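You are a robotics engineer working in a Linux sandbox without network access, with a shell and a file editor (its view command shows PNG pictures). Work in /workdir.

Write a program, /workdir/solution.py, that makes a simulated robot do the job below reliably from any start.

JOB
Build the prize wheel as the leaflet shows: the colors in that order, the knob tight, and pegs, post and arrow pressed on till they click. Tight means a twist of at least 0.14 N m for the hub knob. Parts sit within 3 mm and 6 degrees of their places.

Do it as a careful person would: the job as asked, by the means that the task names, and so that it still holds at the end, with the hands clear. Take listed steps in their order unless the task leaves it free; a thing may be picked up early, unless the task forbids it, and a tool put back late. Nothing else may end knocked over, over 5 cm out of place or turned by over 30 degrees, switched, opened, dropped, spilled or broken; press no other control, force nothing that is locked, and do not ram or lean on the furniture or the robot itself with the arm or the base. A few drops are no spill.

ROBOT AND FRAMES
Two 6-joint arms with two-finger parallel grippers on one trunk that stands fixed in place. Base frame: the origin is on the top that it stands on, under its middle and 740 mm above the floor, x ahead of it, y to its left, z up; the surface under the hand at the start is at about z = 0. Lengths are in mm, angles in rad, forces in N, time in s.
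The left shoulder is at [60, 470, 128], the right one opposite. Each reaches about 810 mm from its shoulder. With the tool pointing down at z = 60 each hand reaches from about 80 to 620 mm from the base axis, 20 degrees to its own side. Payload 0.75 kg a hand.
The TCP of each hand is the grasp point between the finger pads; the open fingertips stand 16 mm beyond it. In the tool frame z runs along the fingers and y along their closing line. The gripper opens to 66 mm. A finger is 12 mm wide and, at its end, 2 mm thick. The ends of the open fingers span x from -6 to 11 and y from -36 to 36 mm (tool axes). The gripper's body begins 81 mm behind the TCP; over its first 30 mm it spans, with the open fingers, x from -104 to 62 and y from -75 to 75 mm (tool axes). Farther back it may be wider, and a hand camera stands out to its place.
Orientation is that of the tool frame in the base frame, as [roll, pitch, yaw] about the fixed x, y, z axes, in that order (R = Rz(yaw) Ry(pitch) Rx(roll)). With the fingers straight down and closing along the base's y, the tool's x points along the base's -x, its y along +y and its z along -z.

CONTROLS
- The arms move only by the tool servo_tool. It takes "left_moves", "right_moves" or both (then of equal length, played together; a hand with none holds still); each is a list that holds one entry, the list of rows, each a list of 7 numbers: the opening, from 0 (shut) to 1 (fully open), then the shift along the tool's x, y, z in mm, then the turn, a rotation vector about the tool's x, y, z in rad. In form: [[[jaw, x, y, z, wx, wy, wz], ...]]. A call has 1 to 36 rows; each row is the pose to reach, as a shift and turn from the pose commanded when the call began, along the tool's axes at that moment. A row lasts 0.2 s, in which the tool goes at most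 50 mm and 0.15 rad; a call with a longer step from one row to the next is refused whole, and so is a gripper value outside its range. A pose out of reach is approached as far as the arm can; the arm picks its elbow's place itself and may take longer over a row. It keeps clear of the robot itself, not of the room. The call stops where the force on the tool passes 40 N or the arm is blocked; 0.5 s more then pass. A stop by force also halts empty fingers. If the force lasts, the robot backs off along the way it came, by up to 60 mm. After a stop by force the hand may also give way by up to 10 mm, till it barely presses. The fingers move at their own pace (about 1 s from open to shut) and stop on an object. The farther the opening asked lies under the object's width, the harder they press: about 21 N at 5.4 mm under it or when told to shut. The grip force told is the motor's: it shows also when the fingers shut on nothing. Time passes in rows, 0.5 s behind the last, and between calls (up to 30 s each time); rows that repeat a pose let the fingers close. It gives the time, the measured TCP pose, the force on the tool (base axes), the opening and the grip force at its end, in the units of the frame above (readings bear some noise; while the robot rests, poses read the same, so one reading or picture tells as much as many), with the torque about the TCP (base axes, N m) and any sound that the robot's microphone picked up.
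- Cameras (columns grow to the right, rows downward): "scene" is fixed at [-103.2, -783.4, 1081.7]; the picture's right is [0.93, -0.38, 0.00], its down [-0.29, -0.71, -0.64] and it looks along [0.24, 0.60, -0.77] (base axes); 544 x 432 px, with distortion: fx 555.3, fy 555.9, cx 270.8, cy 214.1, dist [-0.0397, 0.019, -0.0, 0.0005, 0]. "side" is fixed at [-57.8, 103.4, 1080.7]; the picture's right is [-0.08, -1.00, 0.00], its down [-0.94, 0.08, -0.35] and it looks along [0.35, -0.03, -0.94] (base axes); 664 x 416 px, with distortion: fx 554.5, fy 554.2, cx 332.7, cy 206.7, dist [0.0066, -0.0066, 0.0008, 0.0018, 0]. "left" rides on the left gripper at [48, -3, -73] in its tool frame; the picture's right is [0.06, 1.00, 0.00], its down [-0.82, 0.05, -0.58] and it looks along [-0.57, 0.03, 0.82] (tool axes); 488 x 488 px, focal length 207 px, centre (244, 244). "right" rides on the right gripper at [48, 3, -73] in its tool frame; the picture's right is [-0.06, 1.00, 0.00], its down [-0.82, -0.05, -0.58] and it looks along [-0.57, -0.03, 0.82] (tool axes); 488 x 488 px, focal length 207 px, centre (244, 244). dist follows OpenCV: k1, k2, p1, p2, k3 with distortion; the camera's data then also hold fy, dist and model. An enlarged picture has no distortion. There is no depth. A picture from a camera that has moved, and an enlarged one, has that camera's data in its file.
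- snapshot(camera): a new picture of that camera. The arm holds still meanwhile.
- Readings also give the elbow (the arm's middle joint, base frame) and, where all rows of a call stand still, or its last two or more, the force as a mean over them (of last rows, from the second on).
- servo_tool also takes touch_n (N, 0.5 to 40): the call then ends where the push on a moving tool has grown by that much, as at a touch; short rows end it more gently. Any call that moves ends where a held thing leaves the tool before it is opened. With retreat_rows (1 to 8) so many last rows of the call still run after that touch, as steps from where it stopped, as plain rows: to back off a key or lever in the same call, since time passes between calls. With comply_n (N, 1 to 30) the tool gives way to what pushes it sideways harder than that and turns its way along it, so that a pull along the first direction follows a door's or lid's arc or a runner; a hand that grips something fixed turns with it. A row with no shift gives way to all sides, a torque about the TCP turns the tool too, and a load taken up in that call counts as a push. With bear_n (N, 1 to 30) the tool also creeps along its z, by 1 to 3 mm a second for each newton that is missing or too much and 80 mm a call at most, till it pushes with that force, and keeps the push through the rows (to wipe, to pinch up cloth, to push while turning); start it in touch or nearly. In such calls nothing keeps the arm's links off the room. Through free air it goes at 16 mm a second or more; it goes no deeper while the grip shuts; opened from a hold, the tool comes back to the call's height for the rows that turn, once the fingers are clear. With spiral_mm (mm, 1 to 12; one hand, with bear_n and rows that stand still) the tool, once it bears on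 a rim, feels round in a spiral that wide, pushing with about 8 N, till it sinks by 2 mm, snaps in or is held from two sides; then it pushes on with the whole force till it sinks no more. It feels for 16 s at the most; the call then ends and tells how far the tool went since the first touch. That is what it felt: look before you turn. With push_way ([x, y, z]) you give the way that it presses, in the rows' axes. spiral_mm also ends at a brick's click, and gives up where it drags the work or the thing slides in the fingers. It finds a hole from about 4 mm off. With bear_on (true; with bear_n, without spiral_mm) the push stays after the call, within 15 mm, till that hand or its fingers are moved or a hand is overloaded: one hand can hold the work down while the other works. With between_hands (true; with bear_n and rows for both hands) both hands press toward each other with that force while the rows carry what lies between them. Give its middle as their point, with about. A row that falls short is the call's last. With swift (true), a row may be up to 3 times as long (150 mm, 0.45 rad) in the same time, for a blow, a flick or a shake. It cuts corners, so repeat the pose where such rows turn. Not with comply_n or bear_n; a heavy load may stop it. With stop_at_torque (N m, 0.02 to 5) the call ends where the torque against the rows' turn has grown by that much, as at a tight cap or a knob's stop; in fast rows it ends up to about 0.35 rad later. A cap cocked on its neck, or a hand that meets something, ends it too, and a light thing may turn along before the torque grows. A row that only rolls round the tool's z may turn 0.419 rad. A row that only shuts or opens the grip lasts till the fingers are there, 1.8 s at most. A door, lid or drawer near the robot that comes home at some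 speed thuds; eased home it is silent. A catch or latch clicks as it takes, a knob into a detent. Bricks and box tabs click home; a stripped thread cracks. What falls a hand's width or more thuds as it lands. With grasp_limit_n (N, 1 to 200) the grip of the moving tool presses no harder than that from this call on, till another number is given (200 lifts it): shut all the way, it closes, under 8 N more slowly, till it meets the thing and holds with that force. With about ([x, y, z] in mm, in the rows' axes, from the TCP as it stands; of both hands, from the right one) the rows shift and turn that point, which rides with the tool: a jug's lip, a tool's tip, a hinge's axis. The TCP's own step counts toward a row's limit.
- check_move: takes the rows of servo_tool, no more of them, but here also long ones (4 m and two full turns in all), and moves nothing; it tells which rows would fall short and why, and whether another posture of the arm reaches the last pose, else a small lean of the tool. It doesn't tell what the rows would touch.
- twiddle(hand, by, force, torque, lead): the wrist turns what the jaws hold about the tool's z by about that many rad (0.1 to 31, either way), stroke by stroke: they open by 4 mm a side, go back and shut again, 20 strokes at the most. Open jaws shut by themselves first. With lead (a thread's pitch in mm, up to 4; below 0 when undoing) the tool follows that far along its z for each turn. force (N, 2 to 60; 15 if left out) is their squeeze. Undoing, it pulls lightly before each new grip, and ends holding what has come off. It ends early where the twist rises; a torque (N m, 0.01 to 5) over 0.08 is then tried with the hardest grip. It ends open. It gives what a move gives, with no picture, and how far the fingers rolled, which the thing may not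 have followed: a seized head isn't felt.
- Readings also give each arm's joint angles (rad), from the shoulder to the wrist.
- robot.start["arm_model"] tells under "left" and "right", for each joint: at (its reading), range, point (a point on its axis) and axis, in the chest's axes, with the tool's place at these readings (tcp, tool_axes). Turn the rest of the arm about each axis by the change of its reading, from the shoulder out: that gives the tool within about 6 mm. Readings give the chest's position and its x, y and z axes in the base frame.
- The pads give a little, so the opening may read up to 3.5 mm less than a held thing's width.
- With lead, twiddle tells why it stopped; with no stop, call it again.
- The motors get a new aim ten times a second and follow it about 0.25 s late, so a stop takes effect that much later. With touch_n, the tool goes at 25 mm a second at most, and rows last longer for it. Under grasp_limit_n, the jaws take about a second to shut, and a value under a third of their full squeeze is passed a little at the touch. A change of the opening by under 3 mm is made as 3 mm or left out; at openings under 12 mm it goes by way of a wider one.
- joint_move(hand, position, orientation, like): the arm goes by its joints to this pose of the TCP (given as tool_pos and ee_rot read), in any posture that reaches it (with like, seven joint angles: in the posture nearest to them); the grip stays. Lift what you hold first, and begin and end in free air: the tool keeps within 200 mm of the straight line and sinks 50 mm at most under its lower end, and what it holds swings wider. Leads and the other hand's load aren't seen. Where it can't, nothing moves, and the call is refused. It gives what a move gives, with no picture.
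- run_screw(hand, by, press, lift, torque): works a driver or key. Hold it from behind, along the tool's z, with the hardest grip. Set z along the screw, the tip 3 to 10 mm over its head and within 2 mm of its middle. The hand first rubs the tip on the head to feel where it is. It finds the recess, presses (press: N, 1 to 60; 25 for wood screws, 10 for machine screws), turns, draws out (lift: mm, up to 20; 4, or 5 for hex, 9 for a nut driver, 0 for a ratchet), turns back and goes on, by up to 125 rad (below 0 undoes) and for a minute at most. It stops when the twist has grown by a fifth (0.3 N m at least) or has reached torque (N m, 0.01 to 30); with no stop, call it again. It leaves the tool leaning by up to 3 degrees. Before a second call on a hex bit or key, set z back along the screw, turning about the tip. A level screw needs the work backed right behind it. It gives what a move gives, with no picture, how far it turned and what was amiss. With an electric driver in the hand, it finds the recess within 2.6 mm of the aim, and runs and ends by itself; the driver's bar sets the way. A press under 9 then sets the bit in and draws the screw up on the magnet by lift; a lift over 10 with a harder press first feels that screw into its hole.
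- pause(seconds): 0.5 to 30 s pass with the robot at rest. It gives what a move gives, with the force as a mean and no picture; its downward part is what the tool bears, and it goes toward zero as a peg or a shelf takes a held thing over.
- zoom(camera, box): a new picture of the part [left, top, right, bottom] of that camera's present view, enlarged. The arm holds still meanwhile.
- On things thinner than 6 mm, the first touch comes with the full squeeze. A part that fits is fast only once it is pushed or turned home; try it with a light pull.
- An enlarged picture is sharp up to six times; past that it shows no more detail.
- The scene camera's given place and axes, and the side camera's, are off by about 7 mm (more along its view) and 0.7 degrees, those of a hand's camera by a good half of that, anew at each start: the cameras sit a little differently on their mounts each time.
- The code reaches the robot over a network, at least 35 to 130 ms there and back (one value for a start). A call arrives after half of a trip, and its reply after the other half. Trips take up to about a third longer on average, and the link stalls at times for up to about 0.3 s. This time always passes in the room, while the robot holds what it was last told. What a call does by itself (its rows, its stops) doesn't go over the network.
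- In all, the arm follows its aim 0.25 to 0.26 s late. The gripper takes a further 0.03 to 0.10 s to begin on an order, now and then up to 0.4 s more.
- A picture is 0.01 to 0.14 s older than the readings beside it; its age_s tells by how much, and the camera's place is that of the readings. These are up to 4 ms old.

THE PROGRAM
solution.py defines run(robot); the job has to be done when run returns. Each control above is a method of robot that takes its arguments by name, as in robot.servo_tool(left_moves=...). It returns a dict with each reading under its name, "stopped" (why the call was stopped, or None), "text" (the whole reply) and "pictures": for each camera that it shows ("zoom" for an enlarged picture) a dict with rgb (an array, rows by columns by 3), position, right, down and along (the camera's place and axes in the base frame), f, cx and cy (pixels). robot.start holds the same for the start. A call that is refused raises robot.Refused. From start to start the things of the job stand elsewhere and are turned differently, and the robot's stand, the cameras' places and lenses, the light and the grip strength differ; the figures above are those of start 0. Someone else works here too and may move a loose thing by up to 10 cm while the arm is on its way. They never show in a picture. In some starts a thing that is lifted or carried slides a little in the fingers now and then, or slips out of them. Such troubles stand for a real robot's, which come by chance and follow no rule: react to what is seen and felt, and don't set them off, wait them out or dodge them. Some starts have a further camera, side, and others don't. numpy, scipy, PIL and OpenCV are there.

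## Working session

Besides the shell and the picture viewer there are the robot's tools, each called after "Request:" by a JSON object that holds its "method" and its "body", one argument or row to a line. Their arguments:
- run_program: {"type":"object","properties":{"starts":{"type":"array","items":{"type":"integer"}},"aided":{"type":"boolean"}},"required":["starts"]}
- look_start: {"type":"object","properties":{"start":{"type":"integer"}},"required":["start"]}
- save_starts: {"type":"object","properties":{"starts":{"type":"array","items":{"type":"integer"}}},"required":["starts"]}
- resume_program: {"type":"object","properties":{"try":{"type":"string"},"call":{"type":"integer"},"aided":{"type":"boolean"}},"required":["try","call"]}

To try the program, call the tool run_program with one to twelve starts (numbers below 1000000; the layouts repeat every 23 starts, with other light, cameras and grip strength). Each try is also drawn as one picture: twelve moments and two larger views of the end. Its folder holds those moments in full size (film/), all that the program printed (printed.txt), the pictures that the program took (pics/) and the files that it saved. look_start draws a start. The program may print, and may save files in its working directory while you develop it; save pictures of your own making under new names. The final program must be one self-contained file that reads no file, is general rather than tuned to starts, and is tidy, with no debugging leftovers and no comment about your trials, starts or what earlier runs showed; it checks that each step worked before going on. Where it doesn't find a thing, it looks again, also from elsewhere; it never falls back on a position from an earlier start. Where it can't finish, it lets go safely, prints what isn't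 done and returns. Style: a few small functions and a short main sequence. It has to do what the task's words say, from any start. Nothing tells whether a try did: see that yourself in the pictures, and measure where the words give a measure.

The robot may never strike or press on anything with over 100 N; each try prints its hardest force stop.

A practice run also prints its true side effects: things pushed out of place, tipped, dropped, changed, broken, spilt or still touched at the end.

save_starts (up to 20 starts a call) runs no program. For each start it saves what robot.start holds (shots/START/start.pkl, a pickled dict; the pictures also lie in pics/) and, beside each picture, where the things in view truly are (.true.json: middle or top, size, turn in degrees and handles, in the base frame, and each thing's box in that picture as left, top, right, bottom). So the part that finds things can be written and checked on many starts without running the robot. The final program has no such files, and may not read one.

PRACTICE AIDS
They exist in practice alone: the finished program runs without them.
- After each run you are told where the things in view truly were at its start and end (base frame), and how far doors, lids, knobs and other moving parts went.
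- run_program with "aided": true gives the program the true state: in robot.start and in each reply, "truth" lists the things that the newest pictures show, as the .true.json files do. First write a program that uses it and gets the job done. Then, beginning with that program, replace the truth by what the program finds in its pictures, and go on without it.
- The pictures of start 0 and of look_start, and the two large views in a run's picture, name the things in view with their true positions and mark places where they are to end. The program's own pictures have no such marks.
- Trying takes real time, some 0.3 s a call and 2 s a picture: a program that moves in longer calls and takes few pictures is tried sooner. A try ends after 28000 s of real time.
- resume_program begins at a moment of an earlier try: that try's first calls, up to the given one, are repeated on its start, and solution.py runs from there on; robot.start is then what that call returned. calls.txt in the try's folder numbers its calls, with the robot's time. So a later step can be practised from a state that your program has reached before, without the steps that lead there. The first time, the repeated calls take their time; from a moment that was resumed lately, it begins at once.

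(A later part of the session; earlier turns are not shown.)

```bash
cd /workdir && cat src/a_geo.py src/b_shapes.py src/e_arm.py src/g_room.py
```

```text
"""Builds the prize wheel: bearing, disc, knob, wedges, pegs, post and arrow, in the leaflet's order."""
import itertools

import cv2
import numpy as np
from scipy import ndimage, optimize
from scipy.spatial.transform import Rotation

# ---------------------------------------------------------------- poses (4 x 4 matrices, mm and rad)

X, Y, Z = np.eye(3)


class Trouble(Exception):
    """A step did not work out."""


def pose(place=(0, 0, 0), turn=(0, 0, 0)):
    out = np.eye(4)
    out[:3, :3] = cv2.Rodrigues(np.array(turn, float))[0]
    out[:3, 3] = place
    return out


def inv(t):
    return np.linalg.inv(t)


def turn_of(t):
    return Rotation.from_matrix(t[:3, :3]).as_rotvec()


def yaw_of(t):
    return np.arctan2(t[1, 0], t[0, 0])


def flat(x, y, yaw=0.0, z=0.0):
    return pose((x, y, z), Z * yaw)


def apply(t, points):
    return np.asarray(points, float) @ t[:3, :3].T + t[:3, 3]


def nudge(t, step):
    """The pose shifted by step[:3] and turned by step[3:] about its own origin, in base axes."""
    out = pose(turn=step[3:]) @ t
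    out[:3, 3] = t[:3, 3] + step[:3]
    return out


def gap(a, b):
    """The step that nudges pose a to pose b."""
    return np.r_[b[:3, 3] - a[:3, 3], turn_of(b @ inv(a))]


def raised(t, height):
    return pose(Z * height) @ t


def wrap(angle, period=2 * np.pi):
    return (angle + period / 2) % period - period / 2


def norm(v):
    return np.linalg.norm(v, axis=-1)


def cheapest(option):
    return option[0]


# ---------------------------------------------------------------- the arm's kinematics

SIDE = {"left": 1, "right": -1}
UPPER, FORE, HAND = np.array([60.0, 0, 300]), 300.0, 199.7
LIMITS = np.array([[-3.05, -1.81, 0.03, -3.05, -1.83, -3.05], [3.05, 1.22, 3.10, 3.05, 2.19, 3.05]])
FLANGE = pose(turn=Y * np.pi / 2)
DOWN = pose(turn=Y * np.pi)
CAMERA = {"left": pose((47.7, -2.9, -72.6), (-0.4903, -0.4619, 1.4598)),
          "right": pose((47.7, 2.9, -72.6), (-0.4697, -0.4979, 1.5746))}


def shoulder(name):
    return np.array([60.0, 470 * SIDE[name], 128])


def forward(name, q):
    t = pose(shoulder(name), Z * q[0]) @ pose(turn=Y * q[1]) @ pose(UPPER, Y * (q[2] - np.pi / 2))
    return t @ pose(X * FORE, X * q[3]) @ pose(turn=Y * q[4]) @ pose(X * HAND, X * q[5]) @ FLANGE


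def backward(name, t):
    """The joint angles, elbow up, that give this tool pose; None out of reach."""
    wrist = t[:3, 3] - t[:3, 2] * HAND - shoulder(name)
    span, upper = norm(wrist), norm(UPPER)
    if not 20 < span < upper + FORE + 2:
        return None
    heading, rise, span = np.arctan2(wrist[1], wrist[0]), np.arcsin(wrist[2] / span), min(span, upper + FORE - 0.01)
    first = rise + np.arccos((upper ** 2 + span ** 2 - FORE ** 2) / (2 * upper * span))
    second = rise - np.arccos((FORE ** 2 + span ** 2 - upper ** 2) / (2 * FORE * span))
    lean = np.arctan2(UPPER[2], UPPER[0]) - first
    m = (pose(turn=Z * heading) @ pose(turn=-Y * second)).T @ t @ FLANGE.T
    return np.array([heading, lean, np.pi / 2 - lean - second, np.arctan2(m[1, 0], -m[2, 0]),
                     np.arccos(np.clip(m[0, 0], -1, 1)), np.arctan2(m[0, 1], m[0, 2])])


# ---------------------------------------------------------------- the shapes of the parts

class Prism:
    """An outline drawn up from one height to another. A hole shows only its mouth, a rounded top only its far edge."""

    def __init__(self, outline, low, high, hole=False, top=True, foot=True, rounded=False):
        self.corners, self.low, self.high = np.array(outline, float), low, high
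        self.hole, self.hides, self.top, self.foot, self.rounded = hole, not hole, top, foot, rounded
        sides = np.roll(self.corners, -1, 0) - self.corners
        self.lengths = norm(sides)
        self.ways = sides / self.lengths[:, None]
        self.normals = self.ways[:, ::-1] * [1, -1]
        self.sharp = (self.ways * np.roll(self.ways, 1, 0)).sum(1) < 0.8

    @property
    def points(self):
        return np.concatenate([np.insert(self.corners, 2, z, 1) for z in (self.low, self.high)])

    def edges(self, eye, step):
        facing = ((eye[:2] - self.corners) * self.normals).sum(1) > 0
        ends = np.r_[0, np.cumsum(self.lengths)]
        count = max(12, int(ends[-1] / step))
        run = (np.arange(count) + 0.5) * ends[-1] / count
        side = np.searchsorted(ends, run) - 1
        rim = self.corners[side] + self.ways[side] * (run - ends[side])[:, None]
        wall = facing[side] & (not self.hole)
        top = (~wall if self.rounded else wall | (eye[2] > self.high)) & self.top
        bottom = (wall & self.foot) | (eye[2] < self.low)
        points = [np.insert(rim[top], 2, self.high, 1), np.insert(rim[bottom], 2, self.low, 1)]
        ways = [np.insert(self.ways[side][shown], 2, 0, 1) for shown in (top, bottom)]
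        count = 0 if self.hole else int((self.high - self.low) / step)
        heights = self.low + (np.arange(count) + 0.5) * (self.high - self.low) / max(count, 1)
        for corner in self.corners[(facing != np.roll(facing, 1)) | (facing & self.sharp)]:
            points.append(np.c_[np.tile(corner, (count, 1)), heights])
            ways.append(np.tile(Z, (count, 1)))
        return np.concatenate(points), np.concatenate(ways)

    def depths(self, points):
        """How far the points lie outside each face."""
        return np.c_[points[:, :2] @ self.normals.T - (self.normals * self.corners).sum(1),
                     points[:, 2] - self.high, self.low - points[:, 2]]

    def blocks(self, eye, points):
        near = self.depths(points) + 0.25
        change = self.depths(eye[None]) + 0.25 - near
        crossing = -near / np.where(abs(change) < 1e-9, 1e-9, change)
        return np.where(change < 0, crossing, 0).max(1).clip(0) < np.where(change >= 0, crossing, 1).min(1).clip(None, 1)


def ring(radius, count, phase=0.0):
    angles = phase + np.arange(count) * 2 * np.pi / count
    return np.c_[np.cos(angles), np.sin(angles)] * radius


def circle(radius, centre=(0, 0)):
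    return ring(radius, 96 if radius > 50 else 40) + centre


def box(length, width, centre=(0, 0)):
    return np.array([[1, -1], [1, 1], [-1, 1], [-1, -1]]) * [length / 2, width / 2] + centre


def mouth(radius, height, centre=(0, 0)):
    return Prism(circle(radius, centre), height, height, hole=True)


def turned(outline, angle):
    return np.asarray(outline) @ pose(turn=Z * angle)[:2, :2].T


class Dome:
    """The rounded end of a body of revolution, given as (radius, height) pairs."""
    hides = False

    def __init__(self, profile):
        self.points = np.concatenate([np.insert(circle(radius), 2, z, 1) for radius, z in profile])
        self.foot = profile[0][1]

    def edges(self, eye, step):
        rays = self.points - eye
        axes = np.linalg.svd(rays.mean(0)[None])[2]
        seen = rays @ axes[1:].T / (rays @ axes[:1].T)
        hull = self.points[cv2.convexHull(seen.astype(np.float32), returnPoints=False)[:, 0]]
        ways = np.roll(hull, -1, 0) - hull
        middles = hull + ways / 2
        keep = (middles[:, 2] > self.foot + 0.01) | ((middles * (eye - middles))[:, :2].sum(1) < 0) & (eye[2] > self.foot)
        return middles[keep], ways[keep] / norm(ways[keep])[:, None]


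def wedge_outline():
    arc = np.linspace(-0.496, 0.496, 13)
    return np.r_[[[33.4, -16.6]], np.c_[np.cos(arc), np.sin(arc)] * 84.5, [[33.4, 16.6]]] - (WEDGE_RADIUS, 0)


SIXTH = np.pi / 3
PLATE_TOP, AXLE, SOCKET = 18.0, (-37.7, 0), (94.8, 0)
POCKET_FLOOR, RIM_TOP, STUDS, WEDGE_RADIUS = 7.2, 12.0, ring(94, 6), 59.0
SHAPES = {
    "base": [Prism(box(245, 170), 3.5, PLATE_TOP, foot=False),
             Prism(circle(5, AXLE), PLATE_TOP, 61), Prism(circle(4, AXLE), 61, 72.3, foot=False),
             Prism(box(28.6, 22.4, SOCKET), PLATE_TOP, 32.7), Prism(box(21.2, 15.4, SOCKET), PLATE_TOP, 32.7, hole=True)],
    "bearing": [Prism(circle(16), 0, 12), mouth(6.8, 12)],
    "disc": [Prism(circle(102), 0.4, 10.5, top=False), mouth(102, RIM_TOP), mouth(86, 10.5),
             Prism(circle(15), POCKET_FLOOR, 30.2, foot=False), mouth(5.3, 30.2),
             *(Prism(turned(box(56, 3.4, (58, 0)), k * SIXTH), POCKET_FLOOR, 11.6, foot=False) for k in range(6)),
             *(Prism(circle(2.5, stud), RIM_TOP, 21.4, foot=False) for stud in STUDS), *(mouth(1.9, 22.3, stud) for stud in STUDS)],
    "knob": [Prism(ring(16.3 + 0.45 * np.cos(np.arange(96) * np.pi / 4)[:, None], 96), 8.3, 19.6, rounded=True),
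             Prism(circle(10.3), 0, 8.3, foot=False)],
    "wedge": [Prism(wedge_outline(), 0, 14)],
    "peg": [Prism(circle(6.55), 0, 19, top=False), Dome([(6.55, 19), (6.3, 19.9), (5.6, 20.7), (3.6, 22)]), mouth(3.2, 0)],
    "post": [Prism(box(19.3, 13.8), 0, 54.5), Prism(box(7.5, 4.8), 54.5, 62.5, foot=False)],
    "arrow": [Prism(box(21.7, 15.7), 0, 12.4), Prism(box(18.4, 9, (20, 0)), 0, 8),
              Prism([[29.2, -12], [56, 0], [29.2, 12]], 0, 8.2)],
    "leaflet": [Prism(box(301, 424, (150.5, 0)), -3, 0, foot=False), mouth(35, 0, (48, -90))]}
# of the parts that are nearly round: their round outline, and the angle after which the rest repeats
ROUND_PARTS = {"disc": (SHAPES["disc"][:5], SIXTH), "knob": ([Prism(circle(16.3), 8.3, 19.6, rounded=True)], SIXTH / 2)}
WHEEL = [Prism(circle(102, AXLE), 0, 60), Prism(circle(17, AXLE), 0, 82)]
LYING = pose((-11, 0, 6.5), Y * np.pi / 2)
LEANING = pose((0, 0, 4.5), -Y * np.pi / 3)
FINGER = [(16, -1.4, 8.3, 0, 2), (-38, -27, 22, 4.5, 23), (-51, -33, 31, 5.5, 27), (-62, -25, 24, 6, 27), (-81, -25, 24, 6, 30)]


def finger_pieces(width):
    """Convex pieces of both fingers in the tool frame. FINGER lists sections: z, x from and to, y from and to."""
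    return [np.array([(x, side * (width / 2 + y), z) for z, *spans in sections for x in spans[:2] for y in spans[2:]])
            for side in (1, -1) for sections in zip(FINGER, FINGER[1:])]


# ---------------------------------------------------------------- moving one arm

OPEN = 66.0
STIFFNESS = np.array([43, 265, 300, 70, 70, 10.4]) * 1000


def between(a, b, share):
    return nudge(a, gap(a, b) * share)


def eased(count):
    """Shares of a way, for so many rows, that start and end gently."""
    t = np.arange(1, count + 1) / count
    return (t + t * t * (3 - 2 * t)) / 2


def jacobian(name, q):
    return np.array([gap(forward(name, q), forward(name, q + step)) for step in np.eye(6) * 1e-4]).T * 1e4


def joint_line(name, start, end, pace):
    """Joint angles from one posture to another, by about so many mm a row."""
    length = max(norm(gap(forward(name, start), forward(name, end))[:3]), abs(end - start).max() * 350)
    return [start + (end - start) * share for share in eased(int(length / pace) + 2)]


def lag(name, q):
    """How far each joint sags beyond its command, and how far friction keeps it behind."""
    tool, heading = forward(name, q), pose(turn=Z * q[0])
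    elbow = apply(pose(turn=Y * q[1]), UPPER)[0]
    load = (0.75 * elbow + heading[:3, 0] @ (1.25 * (tool[:3, 3] - shoulder(name)) + (72 - 1.25 * HAND) * tool[:3, 2])) / 100
    wrist = np.cross(Z, tool[:3, 2]) @ (heading @ pose(turn=Y * (q[1] + q[2] - np.pi / 2)) @ pose(turn=X * q[3]))[:3, :2]
    return np.r_[0, 2.1 + 2.9 * load, 6, 6.2 * wrist, 0] / 1000, np.array([2.7, 9.4 + 1.4 * load, 7, 3, 3, 4]) / 1000


class Arm:
    """An arm, led by its joint angles so that their sag and friction can be made up for."""

    def __init__(self, robot, name):
        self.robot, self.name, self.model = robot, name, Model(name)
        self.jaw, self.clicked = OPEN, False
        self.held = self.hold = self.grasp = self.carried = None
        self.note(robot.start)
        self.relax()

    def note(self, reply):
        turn = Rotation.from_euler("xyz", reply[self.name + "_ee_rot"]).as_rotvec()
        self.q = backward(self.name, pose(reply[self.name + "_tool_pos"], turn))
        self.width, self.reply = reply[self.name + "_gripper_width"], reply
        self.clicked |= any(sound in str(reply.get("heard")) for sound in ("snap", "click"))
        return reply

    @property
    def tool(self):
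        return self.model.tool(self.q)

    @property
    def load(self):
        """Points on the held thing, in the tool frame."""
        return np.concatenate([apply(self.carried, prism.points) for prism in self.held.shape]) if self.held else np.zeros((0, 3))

    def command(self, push=0.0):
        """The pose to command so that the joints come to their goal and the tool pushes down with so many N."""
        sag, band = lag(self.name, self.goal)
        give = -push * jacobian(self.name, self.goal)[2] / STIFFNESS if push else 0
        return forward(self.name, self.goal - sag + self.lean * band + self.trim + give)

    def relax(self):
        """Commands the pose that just holds the arm where it is."""
        self.goal, self.lean, self.trim = self.q, np.zeros(6), np.zeros(6)
        self.aim = self.command()
        angles = Rotation.from_matrix(self.aim[:3, :3]).as_euler("xyz")
        self.note(self.robot.joint_move(hand=self.name, position=self.aim[:3, 3].tolist(), orientation=angles.tolist(),
                                        like=[float(angle) for angle in self.reply[self.name + "_joint angles"]]))

    def moves(self, steps):
        return {self.name + "_moves": [[[self.jaw / OPEN, *step[:3, 3].tolist(), *turn_of(step).tolist()] for step in steps]]}

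    def is_allowed(self, tool, opening):
        """Whether the robot lets the hand come to a pose, opened so far; near the arm's own foot it may not."""
        inward = (shoulder(self.name) - tool[:3, 3]) * (1, 1, 0)
        if norm(inward) > 260:
            return True
        if abs(opening - self.jaw) > 6:
            self.grip(opening)
        q = self.model.joints(pose(inward / norm(inward) * 5 - Z * 5) @ tool)
        steps = [inv(self.aim) @ forward(self.name, q) for q in np.linspace(self.goal, q, 17)[1:]]
        return "16" not in self.robot.check_move(**self.moves(steps))["text"].partition("fall short")[2].partition("(")[0]

    def follow(self, aims, **options):
        """Plays commanded poses as rows."""
        rows, start = [], self.aim
        for aim in aims:
            step = gap(self.aim, aim)
            rolls = norm(step[:3]) < 1e-6 and norm(np.cross(step[3:], aim[:3, 2])) < 1e-6
            count = int(max(norm(step[:3]) / 48, norm(step[3:]) / (0.41 if rolls else 0.14))) + 1
            rows += [between(self.aim, aim, (k + 1) / count) for k in range(count)]
            self.aim = aim
        while rows:
            steps = list(itertools.takewhile(lambda step: norm(turn_of(step)) < 2.2, inv(start) @ rows[:36]))
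            start, rows = rows[len(steps) - 1], rows[len(steps):]
            reply = self.note(self.robot.servo_tool(**self.moves(steps), **options))
            if reply["stopped"] or "out of reach" in reply["text"]:
                self.relax()
                raise Trouble(f"the {self.name} arm {reply['stopped'] or 'fell short'}")

    def play(self, path, rest=1, push=0.0):
        """Follows a path of joint angles, after taking up the joints' slack."""
        if any(q is None for q in path):
            raise Trouble(f"a way leads out of the {self.name} arm's reach")
        ahead = path[min(2, len(path) - 1)] - self.goal
        self.lean = np.where(abs(ahead) > 0.003, 0.7 * np.sign(ahead), self.lean)
        aims = [self.command(push)]
        for q in np.clip(path, *self.model.limits):
            self.trim *= np.exp(-abs(q - self.goal).max() / 0.3)
            self.goal, self.lean = q, np.clip(self.lean + (q - self.goal) / 0.002, -1, 1)
            aims.append(self.command(push))
        self.follow(aims + aims[-1:] * rest)

    def glide(self, tool, pace=5.0, push=0.0):
        """Moves the tool along a straight line, by so many mm a row."""
        start = self.model.tool(self.goal)
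        step = gap(start, tool)
        count = int(max(norm(step[:3]), 150 * norm(step[3:])) / pace) + 2
        self.play([self.model.joints(between(start, tool, share)) for share in eased(count)], push=push)

    def steps_to(self, tool, point):
        """The steps of shoulder and wrist that bring a point on the tool to where this pose has it, and how each moves it."""
        slopes = jacobian(self.name, self.q)[:, [1, 3, 4]]
        slopes = slopes[:3] + np.cross(slopes[3:].T, self.tool[:3, :3] @ point).T
        steps = np.linalg.solve(slopes.T @ slopes + np.eye(3) * 200, slopes.T @ (apply(tool, point) - apply(self.tool, point)))
        return steps, (slopes * steps).T

    def hover(self, tool, point, tolerance):
        """Stops a few mm over a pose and trims the wrist, so that a dip leads a point on the tool to its place there."""
        self.glide(raised(tool, 3.5), 4)
        self.lean[:] = 0
        band, last, sunk = lag(self.name, self.q)[1][3:5] * 0.6, np.zeros(2), False
        for _ in range(24):
            steps, moves = self.steps_to(tool, point)
            depth = -moves[0, 2]
            if depth < 0.5 or (depth > 7 and not sunk):
                self.dip(min(depth - 3.5, 8))
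                self.lean[:], sunk = 0, depth > 7 or sunk
            elif norm(moves[1] + moves[2]) < tolerance:
                break
            else:
                step = np.clip(steps[1:], -0.02, 0.02) * (norm(moves[1:]) > 0.2)
                way = np.where(step, np.sign(step), last)
                self.trim[3:5] += step * 0.8 + (way - last) * band
                last = way
                self.follow([self.command()] * 2)
        self.trim[3:5] -= last * band
        if depth > 12 or norm(moves[1] + moves[2]) > 3:
            raise Trouble(f"the {self.name} hand does not get to its place")
        dbg('hover', _, depth, moves[1] + moves[2])  #D

    def sink(self, tool, point):
        """Dips from a hover to its pose."""
        for least in (0, 1, 2):
            depth = (apply(self.tool, point) - apply(tool, point))[2]
            if depth > least or depth < -2:
                self.dip(min(depth, 7) if depth > 0 else depth + 0.7)
        dbg('sink', apply(self.tool, point) - apply(tool, point))  #D

    def dip_step(self, depth):
        return np.eye(6)[1] * depth / -jacobian(self.name, self.goal)[2, 1]

    def dip(self, depth):
        """Lowers the tool a little by the shoulder alone, which keeps the other joints still."""
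        step = self.dip_step(depth)
        self.play([self.goal + step * share for share in np.linspace(0, 1, int(abs(depth) / 1.5) + 2)[1:]], 2)

    def bear(self, push):
        """Pushes straight down with so many N, from the height that the tool has got to."""
        self.goal = self.goal + self.dip_step(self.model.tool(self.goal)[2, 3] - self.tool[2, 3])
        self.follow([self.command(push - 1.5)] + [self.command(push)] * 3)

    def feel(self):
        """Lets the robot feel round in a spiral, bearing down, till the held thing sinks in."""
        self.note(self.robot.servo_tool(**self.moves([np.eye(4)] * 2), bear_n=3, spiral_mm=3, push_way=(-self.aim[2, :3]).tolist()))
        self.relax()
        self.lean[1] = 1

    def roll(self, angle, pace=0.4, push=0.0, **options):
        """Turns the last joint to an angle, by so many rad a row."""
        aims, start = [self.command(push)], self.goal
        for value in np.linspace(start[5], angle, int(abs(angle - start[5]) / pace) + 2)[1:]:
            self.goal = np.r_[start[:5], value]
            aims.append(self.command(push))
        self.follow(aims + aims[-1:] * 2, **options)

    def grip(self, opening, **options):
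        self.jaw = float(np.clip(opening, 0, OPEN))
        self.follow([self.aim] * 3, **options)

    def look(self, centre=None, size=0):
        """A picture; with a size, an enlarged one that spans so many mm around a centre."""
        if not size:
            picture = self.robot.snapshot(camera=self.name)["pictures"][self.name]
        else:
            local = apply(inv(self.tool @ self.model.mount), centre)
            half = float(np.clip(size / 2 / local[2] * 207, 41, 240))
            middle = np.clip(local[:2] / local[2] * 207 + 244, half, 488 - half)
            corners = np.r_[middle - half, middle + half].round().astype(int).tolist()
            picture = self.robot.zoom(camera=self.name, box=corners)["pictures"]["zoom"]
        view = View(picture, self.name, self.width)
        view.place(self.model)
        return view


# ---------------------------------------------------------------- keeping the arms clear

def surface(low, high, step=14):
    """Points on the faces of a box."""
    axes = [np.linspace(a, b, int((b - a) / step) + 2) for a, b in zip(low, high)]
    grid = np.stack(np.meshgrid(*axes), -1).reshape(-1, 3)
    return grid[(np.isclose(grid, low) | np.isclose(grid, high)).any(1)]


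def finger_skin():
    sections, points = np.array(FINGER)[::-1], []
    for z in 16 - np.linspace(0, 97 ** 0.7, 24) ** (1 / 0.7):
        x0, x1, y0, y1 = (np.interp(z, sections[:, 0], column) for column in sections.T[1:])
        points += [(x, y, z) for x in np.linspace(x0, x1, 9) for y in (y0, y1)]
    return np.array(points)


def leaflet_steps(width):
    return [Prism(box(10, width, (x, 0)), -3, 0) for x in range(5, 301, 10)]


SKIN = finger_skin()
BODY = np.concatenate([surface((-25, -76, -111), (25, 76, -81)), surface((-104, -40, -111), (0, 40, -81)),
                       surface((-135, -40, -165), (0, 40, -111)), surface((25, -22, -100), (68, 22, -60)),
                       surface((-32, -36, -230), (32, 36, -111))])
EASY = np.array([[-2.6, -1.5, 0.36, -2.0, 0.3, -2.9], [2.6, 1.17, 2.95, 2.0, 2.12, 2.9]])
SAFE_HEIGHT, BENT = 110.0, 0.75


def finger_points(opening):
    half = SKIN + Y * opening / 2
    return np.r_[half, half * (1, -1, 1)]


def strain(arm, q):
    """A cost for joint angles near their limits, or so stretched that friction reads as a large force; infinite beyond."""
    low, high = np.clip(EASY, *arm.model.limits)
    spare = -1 if q is None else np.minimum(q - low, (high - q) * (1, 3, 1, 1, 1.5, 1))
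    if np.min(spare) < 0:
        return np.inf
    return 3 * np.clip(0.45 - spare, 0, None).sum() + 6 * max(0.85 - q[2], 0) + 0.3 * abs(q[3]) + 0.1 * abs(q[5])


def within_reach(arm, tool, bend):
    """The joint angles for a pose that is drawn toward the shoulder till the elbow bends so far, and tilted as needed."""
    wrist = apply(inv(arm.model.foot()) @ tool, -Z * (HAND + arm.model.longer)) - shoulder(arm.name)
    span = (norm(UPPER) + FORE) * np.cos((bend + arm.model.errors[2] - np.arctan2(UPPER[0], UPPER[2])) / 2)
    pull = max(1 - np.sqrt(max(span ** 2 - wrist[2] ** 2, 0)) / norm(wrist[:2]), 0)
    q = arm.model.joints(pose(-wrist * (pull, pull, 0)) @ tool)
    return None if q is None else np.minimum(q, [np.inf] * 4 + [min(EASY[1, 4], arm.model.limits[1, 4]), np.inf])


def column(arm, tool, step=12):
    """The joint angles on the way up from a pose, straight at first, till the hand and its load are at a safe height."""
    lowest = apply(tool, np.r_[finger_points(OPEN), BODY, arm.load])[:, 2].min()
    height, clear = max(SAFE_HEIGHT - lowest, 1), arm.model.joints(raised(tool, 15))
    bend = np.clip(0 if clear is None else clear[2], EASY[0, 2] + 0.02, BENT)
    return [within_reach(arm, raised(tool, height * share), bend) for share in eased(int(height / step) + 2)]


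class Room:
    """The heights of all that stands on the table, grown sideways by several margins."""

    CORNER, SIZE = np.array([-350, -850]), (1250, 1700)

    def __init__(self, solids):
        pieces = [apply(where, prism.points) for shape, where in solids for prism in shape if prism.hides]
        self.heights = np.zeros(self.SIZE, np.int16)
        for points in sorted(pieces, key=lambda points: points[:, 2].max()):
            hull = cv2.convexHull((points[:, :2] - self.CORNER)[:, ::-1].round().astype(np.int32))
            cv2.fillConvexPoly(self.heights, hull, int(round(points[:, 2].max())))
        self.grown = {margin: cv2.dilate(self.heights, np.ones((2 * margin + 1,) * 2)) for margin in (0, 3, 7, 18)}

    def cells(self, points):
        return tuple(np.clip((points[:, :2] - self.CORNER).round().astype(int), 0, np.array(self.SIZE) - 1).T)

    def spare(self, points, margin):
        return (points[:, 2] - self.grown[margin][self.cells(points)]).min()

    def cost(self, arm, q, opening, passing=False):
        """What speaks against a posture; infinite where the arm would touch something."""
        if strain(arm, q) == np.inf and not (passing and q is not None):
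            return np.inf
        tool = arm.model.tool(q)
        elbow = apply(pose(shoulder(arm.name), Z * q[0]) @ pose(turn=Y * q[1]), UPPER)
        body = np.r_[apply(tool, BODY), np.linspace(apply(tool, -Z * HAND), elbow, 12) - Z * 35]
        fingers = apply(tool, np.r_[finger_points(opening), arm.load] if passing else finger_points(opening))
        if self.spare(fingers, 0) < 0.5 or self.spare(body, 7) < 4:
            return np.inf
        cost = 1.0 * (self.spare(body, 18) < 12)
        if passing:
            return cost + 2.0 * (self.spare(fingers, 18) < 12)
        return cost + strain(arm, q) + 2.0 * (self.spare(fingers, 3) < 0.5) + 0.5 * (self.spare(fingers, 7) < 0.5)

    def approach_cost(self, arm, tool, opening, rise):
        """The cost of a pose that is approached from above, in a straight line over the last so many mm."""
        q = arm.model.joints(tool)
        cost = self.cost(arm, q, opening)
        if cost < np.inf:
            cost += max(strain(arm, arm.model.joints(raised(tool, rise))) - strain(arm, q), 0)
        if cost < np.inf and strain(arm, arm.model.joints(raised(tool, SAFE_HEIGHT))) > 2.5:
            cost += 0.2 * max(self.cost(arm, q, opening) for q in column(arm, tool, step=30))
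        return cost

    def route(self, arm, start, end):
        """The best path of joint angles between two postures at a safe height."""
        def drawn_in(q):
            tool = arm.model.tool(q)
            wrist = (apply(tool, -Z * HAND) - shoulder(arm.name)) * (1, 1, 0)
            return arm.model.joints(pose(wrist * (290 / norm(wrist) - 1) + Z * 30) @ tool)

        first, last, middle = drawn_in(start), drawn_in(end), (start + end) / 2 - np.eye(6)[1] * 0.15
        best = np.inf, None
        for vias in ([], [middle], [first], [last], [first, last]):
            stops = [start, *(via for via in vias if via is not None), end]
            path = [q for a, b in zip(stops, stops[1:]) for q in joint_line(arm.name, a, b, 30)]
            cost = sum(self.cost(arm, q, arm.width, True) for q in path[1:-1]) + 0.5 * len(vias)
            best = min(best, (cost, path), key=cheapest)
            if cost < 1.5:
                break
        if best[0] == np.inf:
            raise Trouble(f"no free way for the {arm.name} arm")
        return best[1]

    def free_spots(self, radius):
        """Places on the table with so much free room around them."""
        room = cv2.distanceTransform((self.heights == 0).astype(np.uint8), cv2.DIST_L2, 3)
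        spots = np.array([(x, y) for x in range(60, 480, 15) for y in range(-420, 421, 15)])
        spare = room[self.cells(spots)] - radius
        return spots[spare > 0], spare[spare > 0]
```

```bash
cd /workdir && cat src/h_plan.py src/i_bench.py
```

```text
# ---------------------------------------------------------------- choosing an arm and a grip

TURNS = np.arange(24) * np.pi / 12
TILTS = (0, 0.25, -0.25, 0.5, -0.5, 0.75, -0.75)
TIPS = np.array([3.5, 0, 16])
# how far above its seat a part first meets what it goes on, and how far the fingers open beyond it to let go
ENTRY = {"bearing": 55, "disc": 43, "knob": 12, "wedge": 4.5, "peg": 10.3, "post": 14.7, "arrow": 9.2}
RELEASE = dict.fromkeys(ENTRY, 9) | {"wedge": 5, "peg": 5}
# how far the fingers open beyond a part to take it, and how far they may slide down one that is pressed home
LEEWAY, OVERSHOOT = 7.0, 4.0
SNAP_FITS = "peg", "post", "arrow"
# the cost of setting a part down on its way
DETOUR = 3.5


class Grip:
    """The tool's pose on a part, from where the lowest fingertip goes. A grip that is not final only serves to move the part."""

    def __init__(self, spot, yaw, width, tilt, roll=0.0, cost=0.0, final=True):
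        rise = 4.8 * abs(np.sin(tilt)) + (width + LEEWAY) / 2 * abs(np.sin(roll))
        self.tool = spot @ pose(Z * rise, Z * yaw) @ DOWN @ pose(turn=X * roll) @ pose(turn=Y * tilt) @ pose(-TIPS)
        self.width, self.cost, self.final = width, cost + 6 * abs(roll), final

    def opening(self, leeway=LEEWAY):
        return min(self.width + leeway, OPEN)

    def is_like(self, other):
        return self.width == other.width and norm(self.tool[:3, 2] - other.tool[:3, 2]) < 0.15


def upright_grips(spot, sides, tilts=TILTS, rolls=(0,), final=True):
    return [Grip(pose(spot), yaw, width, tilt, roll, 3 * abs(tilt), final and not roll)
            for yaw, width in sides for tilt in tilts for roll in rolls]


def slanted_grips(spot, width, rolls):
    """Grips on a thing that lies on its side. Taken aslant from its top end, it can be stood up; best with the camera above."""
    return [Grip(spot, yaw, width, tilt * side, roll, 3 * abs(tilt - 0.7) + 0.5 * (side < 0) if tilt > 0.5 else abs(tilt),
                 tilt > 0.5 and abs(roll) < 0.25)
            for yaw, side in ((0, 1), (np.pi, -1)) for tilt in (0.7, 0.61, 0.52, 0.3, 0, -0.3, -0.6) for roll in rolls]


ROUND = {width: [(yaw, width) for yaw in TURNS] for width in (13, 30, 32, 33)}
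ACROSS = [(np.pi / 2, 51), (-np.pi / 2, 51)]
GRIPS = {"bearing": upright_grips(Z * 2, ROUND[32]),
         "disc": upright_grips(Z * 12, ROUND[30]),
         "knob": [Grip(flat(0, 0, yaw, 3) @ pose(-X * TIPS[0]), yaw=0, width=33, tilt=0) for yaw in TURNS[1::2]] +
                 upright_grips(Z * 3, ROUND[33][::2], TILTS[1:], final=False),
         "wedge": upright_grips(Z * 6.5, ACROSS, np.arange(-3, 4) * 0.2) +
                  [grip for y in (-9, 0, 9) for grip in upright_grips((0, y, 1.5), ACROSS, TILTS, (-0.15, 0, 0.15), False)],
         "peg": slanted_grips(inv(LYING) @ pose((1.5, 0, 1.2)), 13, (0, 0.17, -0.17, 0.34, -0.34)),
         "post": upright_grips(Z * 28, [(k * np.pi / 2, (13.8, 19.3)[k % 2]) for k in range(4)]),
         "arrow": upright_grips(Z * 2.5, [(0, 15.7), (np.pi, 15.7)], TILTS, (0, 0.2, -0.2))}


def hold_cost(room, arm, where, grip, leeway, rise):
    tool = where @ grip.tool
    return room.approach_cost(arm, tool, grip.opening(leeway), rise) if tool[2, 2] < -0.4 else np.inf


def options(room, holds, places, leeway, rise, sunk=0.0):
    """For each arm and grip that can hold a thing at one of the places: the least cost, and that place."""
    found, known = {}, {}
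    for (arm, grip), where in itertools.product(holds, places):
        key = arm.name, grip.width, (np.round(where @ grip.tool, 2) + 0.0).tobytes()
        if key not in known:
            known[key] = hold_cost(room, arm, where, grip, leeway, rise)
            if sunk and known[key] < np.inf:
                known[key] += 3 * (room.spare(apply(where @ grip.tool, finger_points(grip.opening(leeway))), 0) < sunk)
        if known[key] < found.get((arm, grip), (np.inf,))[0]:
            found[arm, grip] = known[key], where
    return found


def stopover(room, thing, firsts, seconds):
    """The best way to set a thing down on the table with one of the first holds, for one of the second: cost, arm, grip, place."""
    spots, spare = room.free_spots(extent(thing.kind)[1] / 2 + 8)
    best = np.inf, None, None, None
    for arms in itertools.product(*(dict.fromkeys(arm for arm, _ in costs) for costs in (firsts, seconds))):
        holds = [sorted(((cost, *key) for key, cost in costs.items() if key[0] is arm), key=cheapest)[:8]
                 for arm, costs in zip(arms, (firsts, seconds))]
        far = np.max([abs(norm(spots - shoulder(arm.name)[:2]) - 380) for arm in arms], 0)
        chosen = []
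        for spot in spots[np.argsort(np.clip(far, 80, None) - 2 * np.clip(spare, 0, 25))]:
            if all(norm(spot - other) > 35 for other in chosen) and len(chosen) < (5 if best[0] < np.inf else 25):
                chosen.append(spot)
                for yaw in TURNS[::2]:
                    where = flat(*spot, yaw) @ usual_rest(thing.kind) @ pose(-extent(thing.kind)[0] * (1, 1, 0))
                    down, up = (min(((cost + hold_cost(room, arm, where, grip, LEEWAY, 25), arm, grip) for cost, arm, grip in some),
                                    key=cheapest) for some in holds)
                    best = min(best, (down[0] + up[0], *down[1:], where), key=cheapest)
    return best


def pick_options(room, arms, thing):
    spins = TURNS[::2] if thing.kind == "peg" and thing.pose[2, 2] > 0.9 else [0]
    return options(room, itertools.product(arms, GRIPS[thing.kind]), [thing.pose @ flat(0, 0, spin) for spin in spins], LEEWAY, 25)


def plan(room, arms, thing, picks, seats, later):
    """Which of the arms and grips that can pick a thing to use, where to bring it, and whether that is one of its seats.

    With no seats it is only to be moved, to where it can be taken in the room as that will be later."""
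    holds = [(arm, grip) for arm in arms for grip in GRIPS[thing.kind] if grip.final and ((arm, grip) in picks or grip.cost < 1)]
    places = dict.fromkeys(holds, (0, None))
    if seats:
        places = options(room, holds, seats, RELEASE[thing.kind], ENTRY[thing.kind] + 12, OVERSHOOT * (thing.kind in SNAP_FITS))
    own = {(arm, grip): grip.cost + 2 * sum(arm is other and grip.is_like(failed) for other, failed in thing.shunned)
           for arm, grip in {*picks, *places}}
    firsts, seconds = ({key: cost + own[key] for key, (cost, _) in found.items()} for found in (picks, places))
    if not seconds:
        raise Trouble(f"no hand can mount the {thing}")
    cost, *best = min(((picks[key][0] + seconds[key], *key, places[key][1], True) for key in seconds if seats and key in picks),
                      key=cheapest, default=(np.inf,))
    if cost > min(firsts.values()) + min(seconds.values()) + DETOUR:
        relay = stopover(later, thing, firsts, seconds)
        cost, *best = min((cost, *best), (relay[0] + DETOUR, *relay[1:], False), key=cheapest)
    if cost == np.inf:
        raise Trouble(f"no way to bring the {thing} to its seat")
    dbg('plan', thing, best[0].name, GRIPS[thing.kind].index(best[1]), round(cost, 1), '' if best[3] else ('RELAY', best[2][:2, 3]))  #D
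    return best


# ---------------------------------------------------------------- the two arms and what they know of the table

class Bench:
    def __init__(self, robot):
        self.arms = [Arm(robot, name) for name in SIDE]
        self.things, self.views, self.colours = [], [], None
        self.leaflet = leaflet_steps(700), flat(500, 0) @ LEANING

    def all(self, kind):
        return [thing for thing in self.things if thing.kind == kind]

    def solids(self, *without):
        without += tuple(arm.held for arm in self.arms)
        return FIXTURES + [thing.solid for thing in self.things if thing not in without]

    def nearest(self, point):
        """The arms, the nearer to a point first."""
        return sorted(self.arms, key=lambda arm: norm(point - shoulder(arm.name)))

    def room(self, *without):
        return Room(self.solids(*without) + [self.leaflet])

    def room_with_wheel(self, *without):
        """The room as it is once the wheel is built."""
        return Room(self.solids(*without) + [self.leaflet, (WHEEL, self.all("base")[0].pose)])

    def move(self, arm, tool):
        """Brings a hand up, and over to the safe height above a pose."""
        up, end = column(arm, arm.model.tool(arm.goal)), column(arm, tool)[-1]
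        if up[-1] is None or end is None:
            raise Trouble(f"a place is out of the {arm.name} arm's reach")
        arm.play(up + self.room().route(arm, up[-1], end))

    def park(self, arm):
        rest = flat(290, 430 * SIDE[arm.name], 0, 240) @ DOWN
        if norm(gap(arm.tool, rest)[:3]) > 40:
            self.move(arm, rest)

    def travel(self, arm, tool):
        for other in self.arms:
            if other is not arm:
                self.park(other)
        self.move(arm, tool)

    def view(self, arm, target, distance=330, yaw=0.0, tilt=0.0, roll=0.0, size=0):
        """A picture of a point from above, or from as near to that as the arm can get; None where it can't."""
        target, room, best = np.array(target, float), self.room(), (np.inf, None)
        heading = np.arctan2(*(target - shoulder(arm.name))[1::-1])
        for extra, lean in itertools.product((0, 30, 60), np.arange(-0.8, 0.7, 0.2)):
            tool = pose(turn=Z * (heading + yaw)) @ DOWN @ pose(turn=Y * (tilt + lean)) @ pose(turn=X * roll)
            tool[:3, 3] = target - tool[:3, :3] @ (CAMERA[arm.name][:3, 3] + (distance + extra) * np.array([-0.13, 0, 0.99]))
            if apply(tool, np.r_[BODY, [TIPS]])[:, 2].min() > SAFE_HEIGHT:
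                cost = room.cost(arm, arm.model.joints(tool), OPEN) + 2.5 * abs(lean) + extra / 40
                best = min(best, (cost, tool), key=cheapest)
        if best[1] is not None:
            arm.jaw = OPEN
            self.travel(arm, best[1])
            return arm.look(target, size)


# ---------------------------------------------------------------- getting to know the table

SURVEY = [(330, 420), (540, 400), (520, 130), (310, 150), (340, 20), (90, 60), (110, 280)]
SECOND_SURVEY = [(230, 520), (430, 520), (600, 270), (420, 270), (480, 20), (200, 20), (210, 240), (20, 200), (30, 330)]
ANGLES = [(0, 0, 0.35), (1.2, 0, 0), (2.3, 0.3, -0.3), (0.3, -0.4, -0.35), (-1.2, 0, 0), (-2.3, 0.3, 0.3)]
PARTS = {"base": 1, "disc": 1, "wedge": 6, "arrow": 1, "knob": 1, "bearing": 1, "peg": 6, "post": 1}
ROUGH = (10, 10, 10, 0.05, 0.05, 0.05)


def survey(bench, spots, distance=330, yaw=0.0):
    views = [bench.view(arm, (x, y * SIDE[arm.name], 0), distance, yaw * SIDE[arm.name]) for arm in bench.arms for x, y in spots]
    return [view for view in views if view]


def rough_fit(view):
    """The base as one view shows it, fitted from many guesses since the camera's pose is only roughly known."""
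    guesses = [guess for guess in likely_places([view], "base", [], TABLE, 3, 5.0) if looks_right([view], Thing("base", guess))]
    best = max((settle([view], "base", guess, [], ROUGH, 20) for guess in guesses), key=Fit.merit, default=None)
    for _ in range(3 if best and best.count > 40 else 0):
        shifts = [np.r_[(best.pose[:3, 3] - view.eye) * 0.06, 0, 0, 0], *np.eye(6)[3:] * 0.07]
        guesses = [nudge(best.pose, shift * sign) for shift in shifts for sign in (1, -1)] + [best.pose @ flat(0, 0, np.pi)]
        best = max([best] + [fit([view], SHAPES["base"], guess, ROUGH, 12) for guess in guesses], key=Fit.merit)
    return best


def rough_base(views):
    """The views that agree on the base before the arms are calibrated, each with its fit."""
    for view in views:
        view.base = view.base or rough_fit(view)
    found = [(view, view.base) for view in views if view.base and view.base.count > 60 and view.base.share > 0.72]

    def agreeing(result):
        return [(view, other) for view, other in found if (abs(gap(result.pose, other.pose)) < (60, 60, 50, 0.2, 0.2, 0.3)).all()]
    return max((agreeing(result) for _, result in found), key=lambda group: sum(result.count for _, result in group), default=[])


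def refine(bench, sightings, things):
    """Adjusts the arms' models, the views and the things' places to sightings; returns the share of them that agree."""
    models = {arm.name: arm.model for arm in bench.arms}
    places = adjust(models, sightings, [thing.pose for thing in things])
    for thing, where in zip(things, places):
        thing.pose = where
    for view in bench.views:
        view.place(models[view.arm])
    dbg('refine', ' '.join('%s%d:%.0f' % (s.arm[0], s.key, norm(s.miss(models[s.arm], places[s.key]))) for s in sightings))  #D
    return np.mean([norm(s.miss(models[s.arm], places[s.key])) < 6 for s in sightings])


def calibrate(bench):
    """Learns where the hands and their cameras truly are, from many views of the large parts; tells if that worked."""
    found = rough_base(bench.views)
    if not found:
        return False
    base = Thing("base", max(found, key=lambda pair: pair[1].count)[1].pose, usual_rest("base"))
    bench.views += filter(None, [bench.view(arm, base.pose[:3, 3] * (1, 1, 0), 240, *angles) for arm in bench.arms for angles in ANGLES])
    found = rough_base(bench.views)
    if min(sum(view.arm == name for view, _ in found) for name in SIDE) < 3:
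        return False
    refine(bench, [Sighting(view, 0, result) for view, result in found], [base])
    things = [base]
    for slack, reach, more in ((6, 9, ()), (3, 5, ("disc", "wedge")), (1.5, 2, ())):
        for kind in more:
            things += search(bench.views, kind, FIXTURES + [thing.solid for thing in things], PARTS[kind], least=0.5)
        sightings = []
        for view, (key, thing) in itertools.product(bench.views, enumerate(things)):
            if norm(thing.middle - view.eye) < 480:
                result = fit_part([view], thing.kind, thing.pose, slack * np.array([1, 1, 1, 0.0033, 0.0033, 0.005]), reach)
                if result.count > (15 if thing.kind == "wedge" else 60) and result.share > 0.65:
                    sightings.append(Sighting(view, key, result))
        agreed = refine(bench, sightings, things) if sightings else 0
    bench.things = [base]
    return agreed > 0.75


def touch_off(bench, arm):
    """Learns the length of a hand's fingers by a light touch on the table."""
    room = bench.room()
    spots, _ = room.free_spots(40)
    for spot in spots[np.argsort(norm(spots - (330, 130 * SIDE[arm.name])))]:
        tool = flat(*spot, np.arctan2(*(spot - shoulder(arm.name)[:2])[::-1]), 8) @ DOWN @ pose(-TIPS)
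        if room.approach_cost(arm, tool, 20, 20) < 3:
            arm.jaw = 20
            bench.travel(arm, tool)
            come_down(arm, tool)
            for depth in (6, 5, 4):
                arm.dip(depth)
                if apply(arm.model.tool(arm.goal), TIPS)[2] < apply(arm.tool, TIPS)[2] - 4:
                    break
            arm.model.longer += np.clip(apply(arm.tool, finger_points(arm.width))[:, 2].min(), -5, 6)
            dbg('touch', arm.name, spot, arm.model.longer, depth, arm.reply[arm.name + '_force'])  #D
            arm.dip(-10)
            return


def find_parts(bench, all_ways=False):
    """Adds the parts that the views show and that are not known yet; returns what is still missing."""
    if not bench.colours:
        leaflet, bench.colours = find_leaflet(bench.views)
        if leaflet:
            bench.leaflet = leaflet_steps(424), leaflet.pose
    board = SHAPES["leaflet"], bench.leaflet[1]
    for kind, count in PARTS.items():
        for way in range(len(RESTS[kind]) if all_ways else 1):
            if len(bench.all(kind)) < count:
                for thing in search(bench.views, kind, bench.solids() + [board], count + 4, way=way):
                    sure = thing.share > 0.86 and len(near(bench.views, thing.middle)) > 1
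                    if len(bench.all(kind)) < count and (sure or verify(bench, thing)):
                        bench.things.append(thing)
    name_colours(bench.all("wedge"))
    return [kind for kind, count in PARTS.items() if len(bench.all(kind)) < count] + ["leaflet"] * (not bench.colours)


def get_to_know(bench):
    for yaw in (0, 0.6, -0.6):
        bench.things, bench.views = [], survey(bench, SURVEY, 330, yaw)
        if calibrate(bench):
            break
    else:
        raise Trouble("the base was not found")
    missing = find_parts(bench)
    for yaw in (0.8, -0.8):
        if missing:
            dbg('missing', missing)  #D
            bench.views += survey(bench, SECOND_SURVEY, 260, yaw)
            missing = find_parts(bench, yaw < 0)
    for arm in bench.arms[::-1]:
        touch_off(bench, arm)
    dbg(' '.join('%s(%d,%d)%.2f' % (t, *t.middle[:2], t.share) for t in bench.things), missing)  #D
    return missing
```

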